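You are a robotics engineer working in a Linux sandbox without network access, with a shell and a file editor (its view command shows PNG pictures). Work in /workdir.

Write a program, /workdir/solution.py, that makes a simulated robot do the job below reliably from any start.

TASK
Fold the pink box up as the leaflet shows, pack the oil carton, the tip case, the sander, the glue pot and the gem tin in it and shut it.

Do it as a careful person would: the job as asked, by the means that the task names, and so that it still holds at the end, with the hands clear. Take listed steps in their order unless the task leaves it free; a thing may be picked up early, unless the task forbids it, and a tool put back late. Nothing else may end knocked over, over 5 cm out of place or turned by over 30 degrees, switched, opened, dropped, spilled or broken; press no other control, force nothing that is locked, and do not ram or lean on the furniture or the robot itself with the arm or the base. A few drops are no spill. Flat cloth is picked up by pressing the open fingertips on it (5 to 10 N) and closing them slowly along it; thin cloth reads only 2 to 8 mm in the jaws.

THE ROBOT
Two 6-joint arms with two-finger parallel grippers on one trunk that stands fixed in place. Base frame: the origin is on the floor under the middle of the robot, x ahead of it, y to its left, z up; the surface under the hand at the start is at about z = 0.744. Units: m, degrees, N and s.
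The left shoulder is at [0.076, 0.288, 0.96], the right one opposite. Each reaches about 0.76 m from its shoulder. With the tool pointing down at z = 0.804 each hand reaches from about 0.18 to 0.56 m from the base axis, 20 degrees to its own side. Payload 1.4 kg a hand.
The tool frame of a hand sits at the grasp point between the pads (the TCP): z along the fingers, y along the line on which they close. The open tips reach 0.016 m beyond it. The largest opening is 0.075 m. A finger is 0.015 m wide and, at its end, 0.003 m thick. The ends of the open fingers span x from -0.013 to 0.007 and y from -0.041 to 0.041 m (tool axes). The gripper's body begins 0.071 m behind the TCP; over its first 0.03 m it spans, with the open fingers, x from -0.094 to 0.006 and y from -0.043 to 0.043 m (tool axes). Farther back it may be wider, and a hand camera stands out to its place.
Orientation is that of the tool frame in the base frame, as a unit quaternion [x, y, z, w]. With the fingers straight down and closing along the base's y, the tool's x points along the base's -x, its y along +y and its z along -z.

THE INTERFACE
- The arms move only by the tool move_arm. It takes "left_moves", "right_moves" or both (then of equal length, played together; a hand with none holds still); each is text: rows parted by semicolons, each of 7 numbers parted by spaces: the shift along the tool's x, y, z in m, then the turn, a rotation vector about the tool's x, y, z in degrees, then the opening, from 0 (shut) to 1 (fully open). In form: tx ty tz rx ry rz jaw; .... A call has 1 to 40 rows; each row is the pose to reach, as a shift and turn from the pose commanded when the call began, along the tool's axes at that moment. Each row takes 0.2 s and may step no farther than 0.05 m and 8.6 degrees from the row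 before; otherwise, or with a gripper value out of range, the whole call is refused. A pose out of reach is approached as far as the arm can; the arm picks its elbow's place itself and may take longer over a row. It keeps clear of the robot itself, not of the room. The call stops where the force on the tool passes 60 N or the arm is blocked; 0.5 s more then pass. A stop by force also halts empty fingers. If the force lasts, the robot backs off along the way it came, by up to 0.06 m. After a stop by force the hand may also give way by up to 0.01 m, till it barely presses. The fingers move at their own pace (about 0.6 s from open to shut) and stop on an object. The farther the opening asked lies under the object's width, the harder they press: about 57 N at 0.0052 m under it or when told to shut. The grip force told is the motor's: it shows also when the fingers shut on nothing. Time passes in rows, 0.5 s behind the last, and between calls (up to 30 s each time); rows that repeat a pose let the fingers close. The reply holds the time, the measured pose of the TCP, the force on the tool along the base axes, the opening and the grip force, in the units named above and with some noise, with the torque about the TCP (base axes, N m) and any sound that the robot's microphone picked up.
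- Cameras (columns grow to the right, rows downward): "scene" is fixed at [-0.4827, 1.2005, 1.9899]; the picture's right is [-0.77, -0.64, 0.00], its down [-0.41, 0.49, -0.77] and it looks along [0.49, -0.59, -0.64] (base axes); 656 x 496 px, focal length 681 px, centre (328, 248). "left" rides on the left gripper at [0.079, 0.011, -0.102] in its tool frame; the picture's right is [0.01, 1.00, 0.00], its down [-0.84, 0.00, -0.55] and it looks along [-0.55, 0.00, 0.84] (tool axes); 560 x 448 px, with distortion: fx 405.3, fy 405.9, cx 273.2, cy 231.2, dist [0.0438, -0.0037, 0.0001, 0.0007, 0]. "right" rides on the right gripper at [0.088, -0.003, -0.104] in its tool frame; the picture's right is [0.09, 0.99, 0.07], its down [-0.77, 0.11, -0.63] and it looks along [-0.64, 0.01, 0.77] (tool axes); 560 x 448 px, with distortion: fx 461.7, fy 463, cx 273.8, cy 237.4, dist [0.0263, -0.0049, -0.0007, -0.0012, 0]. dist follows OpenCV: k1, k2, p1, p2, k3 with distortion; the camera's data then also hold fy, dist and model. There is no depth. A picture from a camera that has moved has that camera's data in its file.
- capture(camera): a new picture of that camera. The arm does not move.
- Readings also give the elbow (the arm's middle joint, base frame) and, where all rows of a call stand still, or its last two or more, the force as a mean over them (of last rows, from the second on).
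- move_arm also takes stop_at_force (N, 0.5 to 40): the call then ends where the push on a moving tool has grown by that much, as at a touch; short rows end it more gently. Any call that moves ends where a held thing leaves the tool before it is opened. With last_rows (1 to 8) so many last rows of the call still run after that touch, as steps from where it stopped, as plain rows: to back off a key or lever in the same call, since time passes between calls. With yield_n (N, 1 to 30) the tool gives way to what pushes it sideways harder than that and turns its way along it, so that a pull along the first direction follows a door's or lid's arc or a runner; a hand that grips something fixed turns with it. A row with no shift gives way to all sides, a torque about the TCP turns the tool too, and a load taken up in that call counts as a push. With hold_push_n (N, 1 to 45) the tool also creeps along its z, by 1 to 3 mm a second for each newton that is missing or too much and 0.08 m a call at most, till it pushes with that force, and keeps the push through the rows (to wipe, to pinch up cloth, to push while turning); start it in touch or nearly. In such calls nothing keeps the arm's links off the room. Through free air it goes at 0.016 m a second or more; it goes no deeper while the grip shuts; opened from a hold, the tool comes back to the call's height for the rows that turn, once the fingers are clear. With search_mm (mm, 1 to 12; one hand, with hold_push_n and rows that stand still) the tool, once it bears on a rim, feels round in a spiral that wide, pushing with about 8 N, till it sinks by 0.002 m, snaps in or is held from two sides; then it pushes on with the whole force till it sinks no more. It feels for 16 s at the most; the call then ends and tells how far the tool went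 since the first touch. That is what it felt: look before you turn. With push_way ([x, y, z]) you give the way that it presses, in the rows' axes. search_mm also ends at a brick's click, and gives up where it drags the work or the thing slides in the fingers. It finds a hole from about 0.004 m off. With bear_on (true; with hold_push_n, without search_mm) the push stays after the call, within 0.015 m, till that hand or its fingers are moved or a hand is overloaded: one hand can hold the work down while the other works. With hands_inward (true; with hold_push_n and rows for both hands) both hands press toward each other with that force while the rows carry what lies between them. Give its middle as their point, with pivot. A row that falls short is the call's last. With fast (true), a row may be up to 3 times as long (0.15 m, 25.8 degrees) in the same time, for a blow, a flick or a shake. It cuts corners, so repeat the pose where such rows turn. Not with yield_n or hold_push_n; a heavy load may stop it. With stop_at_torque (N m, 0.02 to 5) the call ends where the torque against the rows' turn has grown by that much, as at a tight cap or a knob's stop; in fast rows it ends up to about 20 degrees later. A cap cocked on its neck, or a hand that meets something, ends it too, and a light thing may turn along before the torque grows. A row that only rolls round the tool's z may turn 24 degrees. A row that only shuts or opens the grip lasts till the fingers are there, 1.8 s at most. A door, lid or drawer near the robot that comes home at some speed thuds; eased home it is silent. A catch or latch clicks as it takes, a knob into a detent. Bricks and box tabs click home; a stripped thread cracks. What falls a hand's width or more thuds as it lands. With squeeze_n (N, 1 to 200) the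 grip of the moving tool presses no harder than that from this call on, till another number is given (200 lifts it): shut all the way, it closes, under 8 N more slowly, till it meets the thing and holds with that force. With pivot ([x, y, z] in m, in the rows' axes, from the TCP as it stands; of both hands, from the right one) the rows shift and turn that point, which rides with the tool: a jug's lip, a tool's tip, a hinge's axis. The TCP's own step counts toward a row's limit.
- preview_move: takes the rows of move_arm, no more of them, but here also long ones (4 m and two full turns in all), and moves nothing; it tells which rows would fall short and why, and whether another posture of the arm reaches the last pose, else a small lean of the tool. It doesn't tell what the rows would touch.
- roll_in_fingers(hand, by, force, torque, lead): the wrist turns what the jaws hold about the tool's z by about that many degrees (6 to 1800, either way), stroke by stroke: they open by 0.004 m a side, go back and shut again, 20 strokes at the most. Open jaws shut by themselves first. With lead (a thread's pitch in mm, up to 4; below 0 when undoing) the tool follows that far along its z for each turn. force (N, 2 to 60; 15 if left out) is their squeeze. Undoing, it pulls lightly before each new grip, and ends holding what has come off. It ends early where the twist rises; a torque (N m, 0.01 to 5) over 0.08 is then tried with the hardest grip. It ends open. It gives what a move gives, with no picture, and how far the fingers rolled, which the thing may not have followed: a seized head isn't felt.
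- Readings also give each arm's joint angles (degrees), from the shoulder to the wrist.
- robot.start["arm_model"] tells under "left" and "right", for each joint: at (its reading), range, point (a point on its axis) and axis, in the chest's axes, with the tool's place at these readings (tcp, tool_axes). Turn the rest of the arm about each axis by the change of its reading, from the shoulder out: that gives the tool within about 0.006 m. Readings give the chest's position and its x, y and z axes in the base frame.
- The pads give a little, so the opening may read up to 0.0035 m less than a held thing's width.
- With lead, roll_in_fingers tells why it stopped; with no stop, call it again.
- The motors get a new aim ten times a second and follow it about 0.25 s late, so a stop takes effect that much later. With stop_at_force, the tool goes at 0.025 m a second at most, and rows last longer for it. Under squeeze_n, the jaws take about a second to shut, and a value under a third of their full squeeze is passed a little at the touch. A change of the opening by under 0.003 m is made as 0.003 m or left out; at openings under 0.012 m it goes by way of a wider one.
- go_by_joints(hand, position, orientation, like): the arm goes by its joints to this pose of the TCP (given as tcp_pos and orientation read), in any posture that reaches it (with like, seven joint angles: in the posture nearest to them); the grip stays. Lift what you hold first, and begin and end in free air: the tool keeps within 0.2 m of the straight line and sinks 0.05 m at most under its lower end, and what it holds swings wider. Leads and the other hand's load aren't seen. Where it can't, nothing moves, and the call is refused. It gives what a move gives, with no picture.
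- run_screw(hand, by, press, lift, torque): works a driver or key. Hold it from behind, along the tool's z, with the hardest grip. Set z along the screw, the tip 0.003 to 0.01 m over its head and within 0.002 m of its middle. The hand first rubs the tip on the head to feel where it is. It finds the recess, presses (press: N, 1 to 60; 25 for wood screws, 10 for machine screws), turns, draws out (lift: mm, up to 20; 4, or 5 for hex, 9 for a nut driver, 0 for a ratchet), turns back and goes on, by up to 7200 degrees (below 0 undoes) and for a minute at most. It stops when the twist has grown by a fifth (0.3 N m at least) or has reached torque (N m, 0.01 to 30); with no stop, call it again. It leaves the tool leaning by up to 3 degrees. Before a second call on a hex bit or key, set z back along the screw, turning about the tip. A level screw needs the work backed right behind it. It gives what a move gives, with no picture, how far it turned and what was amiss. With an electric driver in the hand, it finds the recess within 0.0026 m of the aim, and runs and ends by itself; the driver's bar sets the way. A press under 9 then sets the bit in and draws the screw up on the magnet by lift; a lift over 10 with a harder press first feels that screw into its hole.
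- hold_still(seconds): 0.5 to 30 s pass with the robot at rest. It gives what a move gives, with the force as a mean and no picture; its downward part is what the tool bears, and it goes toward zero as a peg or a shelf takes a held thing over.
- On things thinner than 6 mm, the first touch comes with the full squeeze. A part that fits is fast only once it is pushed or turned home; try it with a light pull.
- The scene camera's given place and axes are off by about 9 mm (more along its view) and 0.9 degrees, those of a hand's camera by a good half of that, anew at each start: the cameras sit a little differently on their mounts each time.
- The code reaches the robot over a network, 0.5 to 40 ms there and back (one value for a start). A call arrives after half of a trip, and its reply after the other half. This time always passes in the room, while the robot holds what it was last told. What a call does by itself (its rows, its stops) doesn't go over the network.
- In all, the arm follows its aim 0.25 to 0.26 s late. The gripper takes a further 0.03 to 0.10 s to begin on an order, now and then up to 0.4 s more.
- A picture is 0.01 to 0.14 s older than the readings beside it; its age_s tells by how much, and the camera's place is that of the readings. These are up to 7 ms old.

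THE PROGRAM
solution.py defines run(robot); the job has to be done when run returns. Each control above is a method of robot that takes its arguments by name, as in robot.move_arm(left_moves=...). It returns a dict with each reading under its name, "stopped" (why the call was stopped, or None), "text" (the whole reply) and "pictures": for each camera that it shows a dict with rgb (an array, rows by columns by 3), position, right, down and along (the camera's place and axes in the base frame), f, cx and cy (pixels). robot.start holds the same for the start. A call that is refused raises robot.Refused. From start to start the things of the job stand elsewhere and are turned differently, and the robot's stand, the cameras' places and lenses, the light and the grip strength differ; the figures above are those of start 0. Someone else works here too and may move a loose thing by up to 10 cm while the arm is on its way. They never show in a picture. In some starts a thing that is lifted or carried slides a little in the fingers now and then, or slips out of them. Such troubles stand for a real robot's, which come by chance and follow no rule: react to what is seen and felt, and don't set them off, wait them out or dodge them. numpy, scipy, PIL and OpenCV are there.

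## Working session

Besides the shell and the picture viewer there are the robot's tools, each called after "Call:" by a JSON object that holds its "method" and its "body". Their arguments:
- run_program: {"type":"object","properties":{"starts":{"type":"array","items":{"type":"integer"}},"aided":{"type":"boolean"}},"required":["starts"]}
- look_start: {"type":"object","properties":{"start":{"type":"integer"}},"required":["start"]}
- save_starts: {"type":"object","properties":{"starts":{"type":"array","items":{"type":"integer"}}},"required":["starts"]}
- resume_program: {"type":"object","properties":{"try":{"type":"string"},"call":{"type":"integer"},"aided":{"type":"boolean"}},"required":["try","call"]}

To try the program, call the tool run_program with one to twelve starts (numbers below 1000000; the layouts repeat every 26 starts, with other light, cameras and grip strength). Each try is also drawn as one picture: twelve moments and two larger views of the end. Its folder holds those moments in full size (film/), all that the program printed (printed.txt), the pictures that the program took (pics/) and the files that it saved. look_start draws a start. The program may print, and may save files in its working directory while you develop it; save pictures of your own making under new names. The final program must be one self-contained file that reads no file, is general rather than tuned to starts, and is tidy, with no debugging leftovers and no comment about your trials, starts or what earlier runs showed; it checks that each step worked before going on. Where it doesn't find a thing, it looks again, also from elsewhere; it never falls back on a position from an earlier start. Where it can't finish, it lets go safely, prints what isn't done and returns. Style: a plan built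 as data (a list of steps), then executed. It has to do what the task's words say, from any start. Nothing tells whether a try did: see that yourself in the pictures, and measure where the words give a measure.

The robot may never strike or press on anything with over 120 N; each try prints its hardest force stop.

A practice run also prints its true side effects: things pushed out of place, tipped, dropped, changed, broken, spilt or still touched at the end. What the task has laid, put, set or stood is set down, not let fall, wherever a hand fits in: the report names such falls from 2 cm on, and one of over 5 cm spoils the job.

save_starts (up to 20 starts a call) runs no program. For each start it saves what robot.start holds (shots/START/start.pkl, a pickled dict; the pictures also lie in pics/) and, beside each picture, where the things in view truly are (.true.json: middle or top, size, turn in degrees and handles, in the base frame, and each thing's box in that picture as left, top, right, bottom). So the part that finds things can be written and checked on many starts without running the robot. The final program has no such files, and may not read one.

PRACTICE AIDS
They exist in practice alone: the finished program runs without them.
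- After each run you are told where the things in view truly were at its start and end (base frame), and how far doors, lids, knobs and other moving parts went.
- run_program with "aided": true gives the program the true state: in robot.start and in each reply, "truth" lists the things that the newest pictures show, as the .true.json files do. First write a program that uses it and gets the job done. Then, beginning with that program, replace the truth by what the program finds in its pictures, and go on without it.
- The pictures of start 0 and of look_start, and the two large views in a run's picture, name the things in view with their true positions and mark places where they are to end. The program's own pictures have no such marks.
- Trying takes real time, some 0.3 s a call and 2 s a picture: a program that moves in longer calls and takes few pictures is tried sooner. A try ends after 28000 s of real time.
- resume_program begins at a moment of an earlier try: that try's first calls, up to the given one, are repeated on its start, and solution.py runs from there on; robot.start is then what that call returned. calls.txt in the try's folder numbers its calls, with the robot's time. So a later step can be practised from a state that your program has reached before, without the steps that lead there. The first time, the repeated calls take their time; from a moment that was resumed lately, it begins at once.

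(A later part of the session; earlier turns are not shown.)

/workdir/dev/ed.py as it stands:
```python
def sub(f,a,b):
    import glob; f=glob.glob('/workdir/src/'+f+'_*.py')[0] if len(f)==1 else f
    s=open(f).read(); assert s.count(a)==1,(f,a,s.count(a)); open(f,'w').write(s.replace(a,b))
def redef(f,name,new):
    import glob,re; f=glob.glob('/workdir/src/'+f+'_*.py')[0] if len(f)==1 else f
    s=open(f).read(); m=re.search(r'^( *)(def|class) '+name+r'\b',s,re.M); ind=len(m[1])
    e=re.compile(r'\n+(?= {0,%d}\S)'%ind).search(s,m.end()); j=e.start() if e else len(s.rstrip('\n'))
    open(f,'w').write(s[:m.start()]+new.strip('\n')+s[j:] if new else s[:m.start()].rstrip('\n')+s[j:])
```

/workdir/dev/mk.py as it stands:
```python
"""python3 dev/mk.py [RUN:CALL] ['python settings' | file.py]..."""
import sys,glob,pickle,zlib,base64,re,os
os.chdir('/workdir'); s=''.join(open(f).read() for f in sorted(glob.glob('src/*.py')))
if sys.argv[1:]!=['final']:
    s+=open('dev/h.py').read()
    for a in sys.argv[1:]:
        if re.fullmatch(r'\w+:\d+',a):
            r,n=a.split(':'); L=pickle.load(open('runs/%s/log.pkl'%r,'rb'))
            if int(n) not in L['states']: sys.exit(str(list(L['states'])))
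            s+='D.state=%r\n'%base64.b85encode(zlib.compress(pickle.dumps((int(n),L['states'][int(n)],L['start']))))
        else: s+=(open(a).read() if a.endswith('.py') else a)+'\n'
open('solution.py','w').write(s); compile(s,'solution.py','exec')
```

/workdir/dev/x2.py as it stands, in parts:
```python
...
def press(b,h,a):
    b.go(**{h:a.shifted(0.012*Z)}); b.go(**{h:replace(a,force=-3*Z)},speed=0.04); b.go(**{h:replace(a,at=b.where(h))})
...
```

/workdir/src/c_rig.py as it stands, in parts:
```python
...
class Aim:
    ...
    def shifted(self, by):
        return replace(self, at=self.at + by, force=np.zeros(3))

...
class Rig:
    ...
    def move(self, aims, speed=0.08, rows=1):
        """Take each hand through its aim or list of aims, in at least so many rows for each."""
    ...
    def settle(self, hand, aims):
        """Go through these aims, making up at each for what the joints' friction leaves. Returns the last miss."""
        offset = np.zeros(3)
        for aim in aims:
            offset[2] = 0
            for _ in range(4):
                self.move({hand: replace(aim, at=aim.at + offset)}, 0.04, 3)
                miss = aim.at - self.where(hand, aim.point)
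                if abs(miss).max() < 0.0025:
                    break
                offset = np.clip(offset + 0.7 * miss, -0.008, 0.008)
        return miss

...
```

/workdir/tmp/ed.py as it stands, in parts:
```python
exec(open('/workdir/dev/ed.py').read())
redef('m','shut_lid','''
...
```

```bash
cd /workdir; sed -n '1,/^def crease_lid/p' src/k_fold.py
```

```text
MIDDLE = [(u, v, 0) for u in (-40, 0, 40) for v in (-60, -30, 0, 30, 60)]  # places to pin the floor


def survey(job, _):
    """Find the blank and what stands around it, and learn the cameras' errors from its outline."""
    eyes, planner = job.eyes, job.planner
    views = [eyes.take("scene")]
    planner.obstacles |= find_leaflet(views, TABLE) or {}
    for swing, x in ((-20, 0.42), (-60, 0.5)):
        views += job.pictures([(x, 0.15, TABLE), (x, -0.2, TABLE)], swing, 65)
    blank = find_blank(views, TABLE)
    if not blank:
        raise Failed("no blank in sight")
    job.box = blank
    for shots in (((0, 60), (35, 75), (-35, 75)), ((45, 50), (-45, 50))):
        close = [view for shot in shots for view in job.pictures([job.box.origin] * 2, *shot)]
        if not job.adopt(*eyes.fit(close, job.box, reaches=(40, 30, 20, 12, 8, 5, 3, 3))):
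            raise Failed("the blank's outline is unclear")
        eyes.learn_levels(close, job.box)
        views += close
    for hand in HANDS:
        eyes.see_fingertips(hand, [view for view in views if view.camera == hand])
    job.look()
    for view in views:
        eyes.seat(view, eyes.known[eyes.errors(view.camera)])
        eyes.tint(view)
    board, leaflet = find_board(views, planner.table), find_leaflet(views[::3][:3], planner.table)
    if not board or not leaflet:
        raise Failed("board or leaflet not in sight")
    planner.obstacles = {"board": board, **leaflet, **find_towel(views, job.box)}
    job.front = job.box.rim[:, 0].min()
    return True


def catch_side(job, side):
    """Catch a flat side's edge with a fingertip and prise it up. Each stroke lets the next get deeper under it."""
    def rows(tilt, push):
        return [Row((-58, 50), tilt, 45), Row((-58, 13), tilt, 45), Row((-58, 0), tilt, 45, (0, -3.5)),
                Row((-50, 0), tilt, 45, (1, -0.7)), Row((-46, 0), tilt, 45, (2.5, -0.7)),
                Row((-46, 0), tilt, 45, (5, -2)), Row((-46, 0), tilt, 45, (push, -4)),
                *(Row((-46, rise), tilt, 45, (push, 0)) for rise in (11, 18, 25, 32)),
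                Row((-39, 24), tilt, 45), Row((-68, 34), 25, 45)]

    def draft(box, hand):
        stroke = across(hand, box, name, rows(8, 16) + rows(22, 15), (), (-20, -10, 0, 10, 20))
        hold = pinning(OTHER[hand], box, len(stroke.aims), 26, np.outer((-60, -40, -20, 10), PANELS[name].way))
        hold.aims = [replace(pin, force=pin.force - 0.5 * (1 - Z) * aim.force) for pin, aim in zip(hold.aims, stroke.aims)]
        return [box] * len(stroke.aims), [stroke, hold]

    name = side + " side"
    if job.box.angles[name] > 20:
        return True
    with job.holding(draft, (0.37, 0.07, 0)) as (hand, way, hold):
        planned = job.box
        for _ in range(4):
            part = slice(0, 13) if job.box.angles[name] < 2 else slice(13, 26)
            aims = [aim.carried(planned, job.box) for aim in way[part]]
            job.rig.move({hand: aims[:3]}, 0.06)
            level = (job.rig.where(hand) - aims[2].at) * Z
            job.rig.move({hand: [replace(aim, at=aim.at + level) for aim in aims[3:]], OTHER[hand]: hold[part][3:]}, rows=3)
            job.glance(name)
            if job.box.angles[name] > 20:
                break
    job.look(name)
    return job.box.angles[name] > 20


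def catch_early(job, side):
    """The right side is easier to catch while the left lies flat, unless the blank must first be turned."""
    return abs(job.box.turn) > 50 or catch_side(job, side)


def sweep_side(job, name):
    """Push a raised side well past upright and keep it there, so that it springs back to upright."""
    def arc(angle, push=0, radius=36.5):
        place, normal = riding([angle], [radius], 4)
        return Row(place, 30, 0, push * normal)

    def draft(box, hand):
        rows = [Row((-66, 60), 30), Row((-62, 6), 30), arc(15), *(arc(angle, 5) for angle in (45, 70, 90, 110, 130)),
                arc(148, 15), *(arc(angle, 0, 38.5) for angle in (135, 110, 90, 70)), Row((-25, 90), 30)]
        boxes = [box.folded({name: angle}) for angle in [box.angles[name]] * 4 + [70, 90, 110, 130, 148, 135, 110, 90, 85, 85]]
        return boxes, [across(hand, box, name, rows, (), range(-30, 31, 10)),
                       pinning(OTHER[hand], box, len(rows), 20, np.outer((10, -20, -50), PANELS[name].way))]

    with job.holding(draft, (0.37, 0.07, 0)) as (hand, way, _):
        job.rig.move({hand: way[:9]}, 0.06)
        job.rig.wait(8)
        job.rig.move({hand: way[9:]})
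    job.box = job.box.folded({name: 85})


def fold_side(job, name):
    ears = [ear for ear in PANELS if PANELS[ear].parent == name]
    if catch_side(job, name.split()[0]):
        sweep_side(job, name)
        job.box = job.box.folded(dict.fromkeys(ears, -12))
        job.look(name, *ears)
    return job.box.angles[name] > 76


def swung(box, name, angles, leans):
    """States of the box with a tab at these angles, and the lid leaning forward by so much more."""
    return [box.folded({name: angle}).nudged([0, 0, 0, 0.65 * lean, 0.35 * lean], BACK) for angle, lean in zip(angles, leans)]


def roll_tab(job, name, peak, station, leans=(0, 0)):
    """Take a tab by its faces and turn it about its crease; the lid may lean at the peak and at the end."""
    now, rest = job.box.angles[name], 0.58 * peak + 2
    angles = [now] * 2 + [*np.linspace(now, peak, 5), (peak + rest) / 2] + [rest] * 3
    leans = [0, 0, *np.linspace(0, leans[0], 5), np.mean(leans)] + [leans[1]] * 3

    def draft(box, hand):
        boxes = swung(box, name, angles, leans)
        return boxes, [gripping(hand, boxes, tab_grip(name), [0.45] * 2 + [0] * 7 + [0.4] * 2),
                       pinning(OTHER[hand], box, len(boxes), 15, MIDDLE)]

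    with job.holding(draft, station) as (hand, way, _):
        job.rig.move({hand: way[:3]}, rows=4)
        job.expect(hand, 0.001, 0.0035, "the fingers missed the " + name)
        job.rig.move({hand: way[3:7]}, 0.06, 4)
        job.rig.wait(peak / 16)
        job.rig.move({hand: way[7:]}, rows=3)
    job.box = job.box.folded({name: rest})


def crimp_tab(job, name, draft, seconds, station):
    """Pinch a half-folded tab flat on its parent, so that it springs back to square."""
    with job.holding(draft, station) as (hand, way, _):
        job.rig.move({hand: way[:3]}, 0.06)
        job.rig.move({hand: way[3:-5]}, 0.06, 2 * seconds)
        job.rig.move({hand: replace(way[-5], jaw=0)}, rows=4 + 5 * seconds)
        both = 0.0033 < job.rig.gap(hand) < 0.007
        job.rig.move({hand: way[-4:]}, rows=2)
    job.box = job.box.folded({name: 90} if both else {})
    job.look(*[name] * (not both))
    return both


def fold_ear(job, name):
    rows = [(12, 14, 0, 0), (12, 14, 0, 0), (0, 12, 1, 0), (0, 6, 1.5, 0), (0, 4, 1.8, 0),
            (0, 0, 0.8, 0), (0, 2, 0, 0), (0, 3, 0, 0), (5, 12, 0, 0), (5, 12, 0, 0)]

    def draft(box, hand):
        now = min(box.angles[name], 80)
        boxes = [box.folded({name: angle, PANELS[name].parent: side}) for angle, side in zip(
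            (now, now, (now + 95) / 2, 95, 125, 150, 140, 110, 80, 80), [85] * 6 + [92] * 4)]
        return boxes, [crimping(hand, boxes, tab_grip(name), rows), pinning(OTHER[hand], box, len(rows), 15, MIDDLE)]

    if job.box.angles[name] < 28:
        roll_tab(job, name, 70, (0.42, 0.07, 10))
        job.look()
    return crimp_tab(job, name, draft, 2, (0.41, 0.07, 5))


def fold_wing(job, name):
    """The lid is floppy: the finger behind it leans it on the other hand, so that it can't slip away."""
    rows = [(12, 10, 0, 36), (12, 10, 0, 36), (-2, 8, 0, 36), (0, 0.1, 0, 36), (0, 0.1, 0.7, 34), (0, 0.1, 1.7, 32),
            (0, 0.1, 3.5, 26), (0, 1, 6, 14), (0, 0, 4, 0), (0, 2, 0, 0), (0, 3, 0, 0), (5, 12, 0, 0), (5, 12, 0, 0)]
    sign = SIGN[name.split()[0]]

    def draft(box, hand):
        now, upright = min(box.angles[name], 80), 90 - sum(box.angles[crease] for crease in BACK)
        boxes = swung(box, name, (now, now, now, now, now / 2 + 43, 86, 103, 125, 150, 140, 110, 94, 94),
                      np.r_[0, 0, 0, np.add([26, 29, 31, 29, 24, 18, 12, 7, 4, 4], upright)])
        return boxes, [crimping(hand, boxes, Grip(name, [(190, sign * 117, 0)], -125 * sign, 35), rows),
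                       propping(OTHER[hand], box.folded(dict.fromkeys(BACK, 45)), boxes[3], len(rows), 18)]

    if job.box.angles[name] < 50:
        roll_tab(job, name, 106, (0.38, 0.08, 5 * sign), (0, 14))
        job.look(*BACK)
    return job.box.angles[name] > 88 or crimp_tab(job, name, draft, 4, (0.36, 0.1, 20 * sign))


def front_draft(rows, box, hand):
    """One hand clamps a side while the other works across the front wall."""
    boxes = [box] * 3 + [box.folded(dict.fromkeys(LOCKED, 90))] * (len(rows) - 3)
    return boxes, [across(hand, box, "front wall", rows, FRONT + FRONT_EARS, range(-45, 46, 15), (-15, 0, 15), (-0.02, 0, 0.02)),
                   clamping(OTHER[hand], boxes, side_grip(OTHER[hand], (10, 0)), 15)]


def raise_front(job):
    """Tip the box by its side to get a fingertip under the front's edge, then sweep that up."""
    def edge(angle, push, depth, tilt):
        return Row(riding([angle], [102.5], 0)[0] + [2 + depth * np.tan(np.radians(tilt)), -depth], tilt, 70, (push, 0))

    rows = [Row((-118, 70), 18, 70), Row((-116, 3), 18, 70), Row((-100, 1), 18, 70, (1, 0)), Row((-95, 1), 18, 70, (3, 0)),
            edge(14, 4, 20, 18), edge(20, 4.5, 20, 18), edge(30, 4.5, 20, 18), edge(45, 3.5, 20, 18), edge(60, 3, 20, 15),
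            edge(75, 2, 20, 15), edge(88, 2, 24, 15), edge(60, 0, 24, 15), edge(35, 0, 15, 15), Row((-100, 100), 15, 70)]
    with job.holding(partial(front_draft, rows), (0.47, 0.08, 0)) as (hand, way, hold):
        job.rig.move({OTHER[hand]: hold[3].shifted(0.05 * Z)}, 0.06)
        job.rig.move({hand: way[:4]}, 0.06, 3)
        job.rig.move({OTHER[hand]: hold[3]}, 0.06)
        job.rig.move({hand: way[4:]}, 0.06, 3)
    job.box = job.box.folded({"front wall": 42})


def lock_front(job):
    """Roll the inner wall over the ears, pinch the double wall and press it home till its tabs click."""
    raised, bent = job.box.angles["front wall"], job.box.angles["wall top"] + job.box.angles["inner wall"]

    def inner(wall, bend, push, off=1.5):
        """The inner finger rides on the inner wall; as that comes level, the outer one drops behind the front wall."""
        wall, bend = max(wall, raised), max(bend, bent)
        place, normal = riding([wall, 0.8 * bend, 0.2 * bend], [48, 6.7, 31], off)
        tilt, gap = (np.interp(bend, (26, 62, 82, 102, 122), values) for values in ((20, 20, 15, 10, 5), (0, 65, 65, 44, 41)))
        level = wall + bend > 165
        return Row(place - [3 * (not level), 0], tilt, gap, push * normal + [2 * level, 0], 1)

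    def rising(wall, push, off=1.5):
        """An inner wall that is already bent would catch on the sides if it were pushed: then push the front wall."""
        place, normal = riding([max(wall, raised)], [38], off)
        return inner(wall, wall / 10, push, off) if bent < 60 else Row(place, 20, 75 if wall < 80 else 46, push * normal)

    def pinch(tilt, gap, place):
        return Row(place, tilt, gap, finger=1)

    first = rising(0, 0, off=22)
    rolling = [replace(first, place=first.place + [-15, 55]), first, rising(0, 1), rising(65, 1.5), rising(77, 2),
               rising(87, 2.5), *(inner(91, bend, 2.5 + (bend - bent) / 30) for bend in range(26, 123, 16) if bend > min(bent, 105) - 10)]
    rows = [*rolling, pinch(0, 0, (8, 27)), pinch(-10, 35, (27, 17)), pinch(-10, 0, (2, 19)), pinch(-1, 0, (3, 21)),
            pinch(0, 75, (30, 27)), pinch(0, 75, (30, 90))]
    rig, clicks = job.rig, job.rig.clicks
    with job.holding(partial(front_draft, rows), (0.47, 0.08, 0)) as (hand, way, _):
        rig.insist(hand, way[:-6])
        rig.move({hand: way[-6:-2]}, 0.06, 8)
    box, other = job.box.folded(dict.fromkeys(LOCKED, 90)), OTHER[hand]
    _, press, _ = job.engage(job.choose([box] * 4, [seating(other, box), staying(hand, way[-3], 4, LOCKED)]))
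    rig.squeeze = 12  # the inner wall must be able to slide down in the pinch
    rig.move({other: press[1].shifted(0.005 * Z)})
    rig.settle(other, press[2:])
    rig.move({hand: way[-4:-2] * 2}, 0.06, 5)
    if rig.clicks > clicks:
        rig.move({hand: replace(way[-3], jaw=0.3)}, rows=20)
    rig.move({other: press[2::-1]})
    rig.squeeze = 200
    rig.move({hand: way[-2:]}, rows=3)
    return rig.clicks > clicks


def fold_front(job, name):
    def raised():
        return sum(job.box.angles[crease] for crease in FRONT) > 25

    if not raised():
        raise_front(job)
        job.look(*FRONT)
    if raised() and lock_front(job):
        job.achieved.add(name)
        job.box = job.box.folded(dict.fromkeys(LOCKED, 90))
    job.look(*FRONT * (name not in job.achieved))
    return name in job.achieved


def raise_back(job):
    """Lift the tray to get fingertips under a wing, and carry the back wall and the lid up on them."""
    def draft(box, hand):
        lifted = replace(box, origin=box.origin + 0.07 * Z)
        states = [(18, 0), (18, 0), (35, 10), (60, 10), (88, 12), (91, 25), (91, 38), (75, 35), (50, 25), (50, 25)]
        boxes = [box] * 4 + [lifted] * 3 + [box.folded({"back wall": wall, "lid": lid}) for wall, lid in states]
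        hold = clamping(OTHER[hand], boxes, front_grip(OTHER[hand]), 12)
        hold.aims[4:8] = [aim.shifted(0) for aim in hold.aims[4:8]]
        stroke = sweeping(hand, [lifted] * 4 + boxes[4:], hand + " wing", [(u, SIGN[hand] * 100, 0) for u in (230, 200)],
                          [0] * 7 + [1, 2, 4, 2, 2, 4, 3, 0, 0, 0], [0.035] * 6 + [0.03] + [0] * 10)
        for k in (0, 1, 2, 3, 4, -1):
            stroke.aims[k] = backed(stroke.aims[k], 0.07)
        return boxes, [stroke, hold]

    with job.holding(draft, (0.35, 0.1, 0)) as (hand, way, hold):
        job.rig.move({hand: way[4:14], OTHER[hand]: hold[4:14]}, rows=4)
        job.rig.wait(4)
        job.rig.move({hand: way[14:]}, rows=4)
    job.box = job.box.folded({"back wall": 46, "lid": 22})


def crease_lid(job):
```

```bash
cd /workdir; cat > tmp/e.py <<'E'
exec(open('/workdir/dev/ed.py').read())
sub('c','if abs(miss).max() < 0.0025:','if aim.force.any() or abs(miss).max() < 0.0025:')
sub('c',"making up at each for what","making up in free air for what")
sub('k','''    rig.move({other: press[1].shifted(0.005 * Z)})
    rig.settle(other, press[2:])
''','''    rig.settle(other, press[1:])
''')
E
python3 tmp/e.py; python3 dev/mk.py ''
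```

```text
(no output)
```

Call:
{"method": "run_program", "body": {"starts": [34,35,36,38,39,40,42,47,49,51,27,44], "aided": true}}

```text
start 34: the program ran to its end; ended at 234 s after 230 calls; force stops 0; side effects: none; picture: runs/116_start34/film.png
truly, at the start (base frame, m): pink box middle [0.391, 0.229, 0.749], turned -79.0 degrees; oil carton middle [0.375, 0.027, 0.765], turned -145.0 degrees; pink box inside top [0.392, 0.229, 0.75], turned -79.0 degrees; tip case middle [0.417, -0.021, 0.764], turned -160.0 degrees; sander middle [0.464, -0.09, 0.765], turned -126.0 degrees; glue pot middle [0.533, -0.086, 0.764], turned 135.0 degrees; gem tin middle [0.513, -0.15, 0.765], turned 76.0 degrees; pink box front wall middle [0.292, 0.21, 0.749], turned to -0.0 degrees (shut 90.0, open 0.0); pink box wall top middle [0.265, 0.205, 0.749], turned to -0.0 degrees (shut 90.0, open 0.0); pink box inner wall middle [0.238, 0.2, 0.749], turned to -0.0 degrees (shut 90.0, open 0.0); pink box right front ear middle [0.312, 0.092, 0.749], turned to -0.0 degrees (shut 90.0, open 0.0); pink box right side middle [0.413, 0.11, 0.749], turned to 0.0 degrees (shut 90.0, open 0.0); pink box left front ear middle [0.268, 0.328, 0.749], turned to -0.0 degrees (shut 90.0, open 0.0); pink box left side middle [0.368, 0.347, 0.749], turned to 0.0 degrees (shut 90.0, open 0.0); pink box back wall middle [0.49, 0.247, 0.749], turned to -0.0 degrees (shut 90.0, open 0.0); pink box right back ear middle [0.511, 0.129, 0.749], turned to 0.0 degrees (shut 90.0, open 0.0)
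truly, at the end (base frame, m): pink box middle [0.385, 0.235, 0.749], turned -80.0 degrees; oil carton middle [0.375, 0.029, 0.765], turned -145.0 degrees; pink box inside top [0.387, 0.235, 0.751], turned -80.0 degrees; tip case middle [0.417, -0.02, 0.764], turned -160.0 degrees; sander middle [0.464, -0.088, 0.765], turned -126.0 degrees; glue pot middle [0.532, -0.085, 0.764], turned 134.0 degrees; gem tin middle [0.513, -0.149, 0.765], turned 76.0 degrees; pink box right side middle [0.407, 0.116, 0.749], turned to 0.0 degrees (shut 90.0, open 0.0); pink box right front ear middle [0.306, 0.098, 0.749], turned to 0.0 degrees (shut 90.0, open 0.0); pink box left side middle [0.364, 0.354, 0.749], turned to 0.0 degrees (shut 90.0, open 0.0); pink box front wall middle [0.286, 0.217, 0.749], turned to 0.0 degrees (shut 90.0, open 0.0); pink box right back ear middle [0.505, 0.134, 0.749], turned to 0.0 degrees (shut 90.0, open 0.0); pink box left front ear middle [0.263, 0.336, 0.749], turned to 0.0 degrees (shut 90.0, open 0.0); pink box wall top middle [0.259, 0.212, 0.749], turned to -0.0 degrees (shut 90.0, open 0.0); pink box left back ear middle [0.463, 0.371, 0.749], turned to 0.0 degrees (shut 90.0, open 0.0); pink box back wall middle [0.484, 0.253, 0.749], turned to -0.0 degrees (shut 90.0, open 0.0)
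truly, parts that move: pink box front wall turns from 90 (shut) to 0 (open) degrees: -0 at the start, -0 to -0 on the way, 0 at the end; pink box wall top turns from 90 (shut) to 0 (open) degrees: -0 at the start, -0 to -0 on the way, -0 at the end; pink box inner wall turns from 90 (shut) to 0 (open) degrees: -0 at the start, -0 to -0 on the way, -0 at the end; pink box right front ear turns from 90 (shut) to 0 (open) degrees: -0 at the start, -0 to -0 on the way, 0 at the end; pink box right side turns from 90 (shut) to 0 (open) degrees: 0 at the start, 0 to 0 on the way, 0 at the end; pink box left front ear turns from 90 (shut) to 0 (open) degrees: -0 at the start, -0 to -0 on the way, 0 at the end; pink box left side turns from 90 (shut) to 0 (open) degrees: 0 at the start, 0 to 0 on the way, 0 at the end; pink box back wall turns from 90 (shut) to 0 (open) degrees: -0 at the start, -0 to -0 on the way, -0 at the end

start 35: the program ran to its end; ended at 587 s after 419 calls; force stops 0; side effects: none; picture: runs/116_start35/film.png
truly, at the start (base frame, m): pink box middle [0.435, 0.111, 0.733], turned -93.0 degrees; oil carton middle [0.59, -0.158, 0.75], turned 111.0 degrees; pink box inside top [0.436, 0.111, 0.734], turned -93.0 degrees; tip case middle [0.511, -0.152, 0.749], turned 88.0 degrees; sander middle [0.46, -0.131, 0.749], turned 105.0 degrees; glue pot middle [0.414, -0.155, 0.749], turned -68.0 degrees; gem tin middle [0.382, -0.063, 0.749], turned -90.0 degrees; pink box wall top middle [0.307, 0.118, 0.733], turned to -0.0 degrees (shut 90.0, open 0.0); pink box front wall middle [0.334, 0.117, 0.733], turned to -0.0 degrees (shut 90.0, open 0.0); pink box inner wall middle [0.28, 0.119, 0.733], turned to 0.0 degrees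 (shut 90.0, open 0.0); kit goods board middle [0.475, -0.141, 0.736], turned -111.0 degrees; pink box right front ear middle [0.326, -0.004, 0.733], turned to -0.0 degrees (shut 90.0, open 0.0); pink box left front ear middle [0.339, 0.237, 0.733], turned to -0.0 degrees (shut 90.0, open 0.0); pink box right side middle [0.428, -0.009, 0.733], turned to 0.0 degrees (shut 90.0, open 0.0); pink box left side middle [0.441, 0.232, 0.733], turned to 0.0 degrees (shut 90.0, open 0.0); pink box right back ear middle [0.528, -0.015, 0.733], turned to 0.0 degrees (shut 90.0, open 0.0)
truly, at the end (base frame, m): pink box middle [0.375, 0.202, 0.733], turned -92.0 degrees; oil carton middle [0.59, -0.158, 0.75], turned 111.0 degrees; pink box inside top [0.377, 0.202, 0.735], turned -92.0 degrees; tip case middle [0.511, -0.152, 0.749], turned 88.0 degrees; sander middle [0.46, -0.131, 0.749], turned 105.0 degrees; glue pot middle [0.414, -0.155, 0.749], turned -68.0 degrees; gem tin middle [0.382, -0.063, 0.749], turned -90.0 degrees; pink box right side middle [0.371, 0.082, 0.733], turned to 0.0 degrees (shut 90.0, open 0.0); pink box right back ear middle [0.471, 0.079, 0.733], turned to 0.1 degrees (shut 90.0, open 0.0); pink box right front ear middle [0.269, 0.085, 0.733], turned to 0.1 degrees (shut 90.0, open 0.0); pink box front wall middle [0.274, 0.206, 0.733], turned to 0.0 degrees (shut 90.0, open 0.0); pink box wall top middle [0.247, 0.206, 0.733], turned to -0.0 degrees (shut 90.0, open 0.0); pink box inner wall middle [0.22, 0.207, 0.733], turned to -0.0 degrees (shut 90.0, open 0.0); kit goods board middle [0.475, -0.141, 0.736], turned -111.0 degrees; pink box back wall middle [0.476, 0.199, 0.733], turned to -0.0 degrees (shut 90.0, open 0.0); pink box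 right lid wing middle [0.571, 0.086, 0.733], turned to 0.0 degrees (shut 90.0, open 0.0)
truly, parts that move: pink box wall top turns from 90 (shut) to 0 (open) degrees: -0 at the start, -0 to -0 on the way, -0 at the end; pink box front wall turns from 90 (shut) to 0 (open) degrees: -0 at the start, -0 to -0 on the way, 0 at the end; pink box inner wall turns from 90 (shut) to 0 (open) degrees: 0 at the start, 0 to 0 on the way, -0 at the end; pink box right front ear turns from 90 (shut) to 0 (open) degrees: -0 at the start, -0 to 0.1 on the way, 0.1 at the end; pink box left front ear turns from 90 (shut) to 0 (open) degrees: -0 at the start, -0 to -0 on the way, 0 at the end; pink box right side turns from 90 (shut) to 0 (open) degrees: 0 at the start, 0 to 0.1 on the way, 0 at the end; pink box left side turns from 90 (shut) to 0 (open) degrees: 0 at the start, 0 to 0 on the way, 0 at the end; pink box right back ear turns from 90 (shut) to 0 (open) degrees: 0 at the start, 0 to 0.1 on the way, 0.1 at the end

start 36: the program ran to its end; ended at 159 s after 231 calls; force stops 0; side effects: none; picture: runs/116_start36/film.png
truly, at the start (base frame, m): pink box middle [0.38, 0.153, 0.738], turned -79.0 degrees; oil carton middle [0.572, -0.078, 0.754], turned 77.0 degrees; pink box inside top [0.381, 0.153, 0.739], turned -79.0 degrees; tip case middle [0.512, -0.09, 0.753], turned 87.0 degrees; sander middle [0.446, -0.109, 0.754], turned -120.0 degrees; glue pot middle [0.375, -0.122, 0.754], turned -83.0 degrees; gem tin middle [0.345, -0.063, 0.755], turned 113.0 degrees; pink box front wall middle [0.281, 0.133, 0.738], turned to -0.0 degrees (shut 90.0, open 0.0); pink box wall top middle [0.254, 0.128, 0.738], turned to -0.0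 degrees (shut 90.0, open 0.0); pink box inner wall middle [0.228, 0.122, 0.738], turned to -0.0 degrees (shut 90.0, open 0.0); pink box right front ear middle [0.303, 0.014, 0.738], turned to -0.0 degrees (shut 90.0, open 0.0); pink box right side middle [0.403, 0.034, 0.738], turned to 0.0 degrees (shut 90.0, open 0.0); pink box left front ear middle [0.256, 0.251, 0.738], turned to -0.0 degrees (shut 90.0, open 0.0); pink box left side middle [0.356, 0.271, 0.738], turned to 0.0 degrees (shut 90.0, open 0.0); pink box back wall middle [0.479, 0.172, 0.738], turned to -0.0 degrees (shut 90.0, open 0.0); pink box right back ear middle [0.502, 0.054, 0.738], turned to 0.0 degrees (shut 90.0, open 0.0)
truly, at the end (base frame, m): pink box middle [0.38, 0.153, 0.738], turned -79.0 degrees; pink box inside top [0.381, 0.153, 0.739], turned -79.0 degrees; glue pot middle [0.375, -0.122, 0.754], turned -83.0 degrees; gem tin middle [0.345, -0.063, 0.755], turned 113.0 degrees; pink box left back ear middle [0.454, 0.29, 0.738], turned to 0.0 degrees (shut 90.0, open 0.0); pink box back wall middle [0.479, 0.172, 0.738], turned to -0.0 degrees (shut 90.0, open 0.0); pink box left lid wing middle [0.554, 0.3, 0.738], turned to 0.0 degrees (shut 90.0, open 0.0); pink box lid middle [0.572, 0.191, 0.738], turned to -0.0 degrees (shut 90.0, open 0.0); pink box right side middle [0.403, 0.034, 0.738], turned to 0.0 degrees (shut 90.0, open 0.0); pink box left side middle [0.356, 0.271, 0.738], turned to 0.0 degrees (shut 90.0, open 0.0); pink box right back ear middle [0.502, 0.054, 0.738], turned to 0.0 degrees (shut 90.0, open 0.0); pink box front wall middle [0.281, 0.133, 0.738], turned to -0.0 degrees (shut 90.0, open 0.0); pink box wall top middle [0.254, 0.128, 0.738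], turned to -0.0 degrees (shut 90.0, open 0.0); pink box lid flap middle [0.661, 0.209, 0.738], turned to 0.0 degrees (shut 90.0, open 0.0); pink box right front ear middle [0.303, 0.014, 0.738], turned to -0.0 degrees (shut 90.0, open 0.0); pink box right lid wing middle [0.597, 0.083, 0.738], turned to 0.0 degrees (shut 90.0, open 0.0)
truly, parts that move: pink box front wall turns from 90 (shut) to 0 (open) degrees: -0 at the start, -0 to -0 on the way, -0 at the end; pink box wall top turns from 90 (shut) to 0 (open) degrees: -0 at the start, -0 to -0 on the way, -0 at the end; pink box inner wall turns from 90 (shut) to 0 (open) degrees: -0 at the start, -0 to -0 on the way, -0 at the end; pink box right front ear turns from 90 (shut) to 0 (open) degrees: -0 at the start, -0 to -0 on the way, -0 at the end; pink box right side turns from 90 (shut) to 0 (open) degrees: 0 at the start, 0 to 0 on the way, 0 at the end; pink box left front ear turns from 90 (shut) to 0 (open) degrees: -0 at the start, -0 to -0 on the way, -0 at the end; pink box left side turns from 90 (shut) to 0 (open) degrees: 0 at the start, 0 to 0 on the way, 0 at the end; pink box back wall turns from 90 (shut) to 0 (open) degrees: -0 at the start, -0 to -0 on the way, -0 at the end

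start 38: the program ran to its end; ended at 439 s after 293 calls; force stops 0; side effects: starter box front is still touched; starter box roll is still touched; starter box inner is still touched; picture: runs/116_start38/film.png
truly, at the start (base frame, m): pink box middle [0.446, 0.083, 0.738], turned -95.0 degrees; oil carton middle [0.59, -0.176, 0.754], turned -69.0 degrees; pink box inside top [0.447, 0.083, 0.739], turned -95.0 degrees; tip case middle [0.539, -0.201, 0.753], turned -83.0 degrees; sander middle [0.47, -0.169, 0.754], turned -65.0 degrees; glue pot middle [0.375, -0.158, 0.754], turned 157.0 degrees; gem tin middle [0.417, -0.234, 0.755], turned -136.0 degrees; pink box wall top middle [0.318, 0.094, 0.738], turned to -0.0 degrees (shut 90.0, open 0.0); pink box front wall middle [0.345, 0.091, 0.738], turned to -0.0 degrees (shut 90.0, open 0.0); pink box inner wall middle [0.291, 0.096, 0.738], turned to -0.0 degrees (shut 90.0, open 0.0); pink box right front ear middle [0.334, -0.029, 0.738], turned to -0.0 degrees (shut 90.0, open 0.0); pink box left front ear middle [0.353, 0.212, 0.738], turned to -0.0 degrees (shut 90.0, open 0.0); pink box right side middle [0.436, -0.037, 0.738], turned to 0.0 degrees (shut 90.0, open 0.0); kit goods board middle [0.487, -0.193, 0.741], turned -88.0 degrees; pink box left side middle [0.455, 0.204, 0.738], turned to 0.0 degrees (shut 90.0, open 0.0); pink box back wall middle [0.546, 0.075, 0.738], turned to -0.0 degrees (shut 90.0, open 0.0)
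truly, at the end (base frame, m): pink box middle [0.46, 0.101, 0.738], turned -96.0 degrees; pink box inside top [0.462, 0.101, 0.739], turned -96.0 degrees; sander middle [0.47, -0.169, 0.754], turned -65.0 degrees; glue pot middle [0.375, -0.158, 0.754], turned 157.0 degrees; pink box right front ear middle [0.38, 0.041, 0.763], turned to 89.6 degrees (shut 90.0, open 0.0); pink box inner wall middle [0.39, 0.109, 0.763], turned to 100.3 degrees (shut 90.0, open 0.0); pink box front wall middle [0.384, 0.109, 0.762], turned to 89.7 degrees (shut 90.0, open 0.0); pink box wall top middle [0.387, 0.109, 0.787], turned to 80.2 degrees (shut 90.0, open 0.0); pink box left side middle [0.47, 0.198, 0.762], turned to 88.8 degrees (shut 90.0, open 0.0); pink box right side middle [0.45, 0.005, 0.762], turned to 88.8 degrees (shut 90.0, open 0.0); pink box right back ear middle [0.525, 0.024, 0.763], turned to 91.9 degrees (shut 90.0, open 0.0); pink box left back ear middle [0.539, 0.164, 0.762], turned to 92.7 degrees (shut 90.0, open 0.0); pink box back wall middle [0.561, 0.091, 0.738], turned to -0.1 degrees (shut 90.0, open 0.0); pink box lid middle [0.656, 0.082, 0.738], turned to 0.1 degrees (shut 90.0, open 0.0); pink box right lid wing middle [0.647, -0.028, 0.738], turned to 1.1 degrees (shut 90.0, open 0.0); pink box left lid wing middle [0.67, 0.191, 0.738], turned to 0.4 degrees (shut 90.0, open 0.0)
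truly, parts that move: pink box wall top turns from 90 (shut) to 0 (open) degrees: -0 at the start, -0 to 96.9 on the way, 80.2 at the end; pink box front wall turns from 90 (shut) to 0 (open) degrees: -0 at the start, -0.9 to 91.3 on the way, 89.7 at the end; pink box inner wall turns from 90 (shut) to 0 (open) degrees: -0 at the start, -0 to 121.3 on the way, 100.3 at the end; pink box right front ear turns from 90 (shut) to 0 (open) degrees: -0 at the start, -18.8 to 172 on the way, 89.6 at the end; pink box left front ear turns from 90 (shut) to 0 (open) degrees: -0 at the start, -16.5 to 172 on the way, 89.6 at the end; pink box right side turns from 90 (shut) to 0 (open) degrees: 0 at the start, 0 to 142.8 on the way, 88.8 at the end; pink box left side turns from 90 (shut) to 0 (open) degrees: 0 at the start, 0 to 141.9 on the way, 88.8 at the end; pink box back wall turns from 90 (shut) to 0 (open) degrees: -0 at the start, -0.9 to 0.4 on the way, -0.1 at the end

start 39: the program ran to its end; ended at 81 s after 125 calls; force stops 0; side effects: none; picture: runs/116_start39/film.png
truly, at the start (base frame, m): pink box middle [0.435, 0.23, 0.75], turned -12.0 degrees; oil carton middle [0.592, -0.161, 0.766], turned 64.0 degrees; pink box inside top [0.435, 0.232, 0.751], turned -12.0 degrees; tip case middle [0.533, -0.151, 0.765], turned 48.0 degrees; sander middle [0.501, -0.097, 0.766], turned 57.0 degrees; glue pot middle [0.429, -0.122, 0.766], turned -1.0 degrees; gem tin middle [0.426, -0.069, 0.766], turned 41.0 degrees; pink box left front ear middle [0.296, 0.154, 0.75], turned to -0.0 degrees (shut 90.0, open 0.0); pink box left side middle [0.317, 0.255, 0.75], turned to -0.0 degrees (shut 90.0, open 0.0); pink box front wall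 middle [0.415, 0.132, 0.75], turned to -0.0 degrees (shut 90.0, open 0.0); pink box wall top middle [0.409, 0.105, 0.75], turned to -0.0 degrees (shut 90.0, open 0.0); pink box inner wall middle [0.404, 0.079, 0.75], turned to -0.0 degrees (shut 90.0, open 0.0); pink box left back ear middle [0.337, 0.353, 0.75], turned to 0.0 degrees (shut 90.0, open 0.0); pink box back wall middle [0.455, 0.329, 0.75], turned to -0.0 degrees (shut 90.0, open 0.0); pink box right front ear middle [0.533, 0.106, 0.75], turned to -0.0 degrees (shut 90.0, open 0.0); pink box right side middle [0.553, 0.206, 0.75], turned to 0.0 degrees (shut 90.0, open 0.0)
truly, at the end (base frame, m): pink box middle [0.435, 0.23, 0.75], turned -12.0 degrees; oil carton middle [0.592, -0.161, 0.766], turned 64.0 degrees; pink box inside top [0.435, 0.232, 0.751], turned -12.0 degrees; tip case middle [0.533, -0.151, 0.765], turned 48.0 degrees; sander middle [0.501, -0.097, 0.766], turned 57.0 degrees; glue pot middle [0.429, -0.122, 0.766], turned -1.0 degrees; gem tin middle [0.426, -0.069, 0.766], turned 41.0 degrees; pink box right side middle [0.553, 0.206, 0.75], turned to 0.0 degrees (shut 90.0, open 0.0); pink box right back ear middle [0.573, 0.304, 0.75], turned to 0.0 degrees (shut 90.0, open 0.0); kit goods board middle [0.498, -0.115, 0.753], turned -122.0 degrees; pink box back wall middle [0.455, 0.329, 0.75], turned to -0.0 degrees (shut 90.0, open 0.0); pink box right front ear middle [0.533, 0.106, 0.75], turned to -0.0 degrees (shut 90.0, open 0.0); pink box front wall middle [0.415, 0.132, 0.75], turned to -0.0 degrees (shut 90.0, open 0.0); pink box right lid wing middle [0.583, 0.404, 0.75], turned to 0.0 degrees (shut 90.0, open 0.0); pink box wall top middle [0.409, 0.105, 0.75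], turned to -0.0 degrees (shut 90.0, open 0.0); pink box lid middle [0.475, 0.423, 0.75], turned to 0.0 degrees (shut 90.0, open 0.0)
truly, parts that move: pink box left front ear turns from 90 (shut) to 0 (open) degrees: -0 at the start, -0 to -0 on the way, -0 at the end; pink box left side turns from 90 (shut) to 0 (open) degrees: -0 at the start, -0 to -0 on the way, -0 at the end; pink box front wall turns from 90 (shut) to 0 (open) degrees: -0 at the start, -0 to -0 on the way, -0 at the end; pink box wall top turns from 90 (shut) to 0 (open) degrees: -0 at the start, -0 to -0 on the way, -0 at the end; pink box inner wall turns from 90 (shut) to 0 (open) degrees: -0 at the start, -0 to -0 on the way, -0 at the end; pink box left back ear turns from 90 (shut) to 0 (open) degrees: 0 at the start, 0 to 0 on the way, 0 at the end; pink box back wall turns from 90 (shut) to 0 (open) degrees: -0 at the start, -0 to -0 on the way, -0 at the end; pink box right front ear turns from 90 (shut) to 0 (open) degrees: -0 at the start, -0 to -0 on the way, -0 at the end

start 40: the program ran to its end; ended at 744 s after 494 calls; force stops 0; side effects: none; picture: runs/116_start40/film.png
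truly, at the start (base frame, m): pink box middle [0.344, 0.039, 0.741], turned -70.0 degrees; oil carton middle [0.525, -0.221, 0.758], turned 98.0 degrees; pink box inside top [0.346, 0.039, 0.742], turned -70.0 degrees; tip case middle [0.445, -0.227, 0.756], turned 77.0 degrees; sander middle [0.388, -0.248, 0.757], turned 76.0 degrees; glue pot middle [0.331, -0.256, 0.756], turned 170.0 degrees; gem tin middle [0.293, -0.224, 0.757], turned -115.0 degrees; pink box front wall middle [0.249, 0.004, 0.741], turned to -0.0 degrees (shut 90.0, open 0.0); pink box wall top middle [0.224, -0.005, 0.741], turned to -0.0 degrees (shut 90.0, open 0.0); pink box inner wall middle [0.199, -0.015, 0.741], turned to -0.0 degrees (shut 90.0, open 0.0); pink box left front ear middle [0.206, 0.116, 0.741], turned to -0.0 degrees (shut 90.0, open 0.0); pink box right front ear middle [0.29, -0.11, 0.741], turned to -0.0 degrees (shut 90.0, open 0.0); pink box left side middle [0.302, 0.152, 0.741], turned to 0.0 degrees (shut 90.0, open 0.0); pink box right side middle [0.386, -0.074, 0.741], turned to 0.0 degrees (shut 90.0, open 0.0); pink box back wall middle [0.439, 0.074, 0.741], turned to -0.0 degrees (shut 90.0, open 0.0); pink box left back ear middle [0.396, 0.186, 0.741], turned to 0.0 degrees (shut 90.0, open 0.0)
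truly, at the end (base frame, m): pink box middle [0.362, -0.022, 0.741], turned -71.0 degrees; oil carton middle [0.525, -0.221, 0.758], turned 98.0 degrees; pink box inside top [0.364, -0.021, 0.743], turned -71.0 degrees; tip case middle [0.445, -0.227, 0.756], turned 77.0 degrees; sander middle [0.388, -0.248, 0.757], turned 76.0 degrees; glue pot middle [0.331, -0.256, 0.756], turned 170.0 degrees; gem tin middle [0.293, -0.224, 0.757], turned -115.0 degrees; pink box inner wall middle [0.286, -0.048, 0.79], turned to 68.8 degrees (shut 90.0, open 0.0); pink box wall top middle [0.263, -0.056, 0.783], turned to 48.8 degrees (shut 90.0, open 0.0); pink box left front ear middle [0.27, 0.019, 0.767], turned to 87.3 degrees (shut 90.0, open 0.0); pink box right front ear middle [0.314, -0.111, 0.767], turned to 87.7 degrees (shut 90.0, open 0.0); pink box front wall middle [0.276, -0.052, 0.76], turned to 52.8 degrees (shut 90.0, open 0.0); pink box left side middle [0.331, 0.071, 0.765], turned to 86.9 degrees (shut 90.0, open 0.0); pink box right side middle [0.394, -0.114, 0.765], turned to 86.8 degrees (shut 90.0, open 0.0); pink box left back ear middle [0.408, 0.069, 0.766], turned to 91.2 degrees (shut 90.0, open 0.0); pink box right back ear middle [0.453, -0.066, 0.766], turned to 92.9 degrees (shut 90.0, open 0.0)
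truly, parts that move: pink box front wall turns from 90 (shut) to 0 (open) degrees: -0 at the start, -0.9 to 91.3 on the way, 52.8 at the end; pink box wall top turns from 90 (shut) to 0 (open) degrees: -0 at the start, -0 to 98.8 on the way, 48.8 at the end; pink box inner wall turns from 90 (shut) to 0 (open) degrees: -0 at the start, -0 to 122.1 on the way, 68.8 at the end; pink box left front ear turns from 90 (shut) to 0 (open) degrees: -0 at the start, -19.9 to 172 on the way, 87.3 at the end; pink box right front ear turns from 90 (shut) to 0 (open) degrees: -0 at the start, -19.8 to 172 on the way, 87.7 at the end; pink box left side turns from 90 (shut) to 0 (open) degrees: 0 at the start, 0 to 143.2 on the way, 86.9 at the end; pink box right side turns from 90 (shut) to 0 (open) degrees: 0 at the start, 0 to 143.2 on the way, 86.8 at the end; pink box back wall turns from 90 (shut) to 0 (open) degrees: -0 at the start, -0.8 to 1.4 on the way, 0.2 at the end

start 42: the program ran to its end; ended at 350 s after 224 calls; force stops 0; side effects: none; picture: runs/116_start42/film.png
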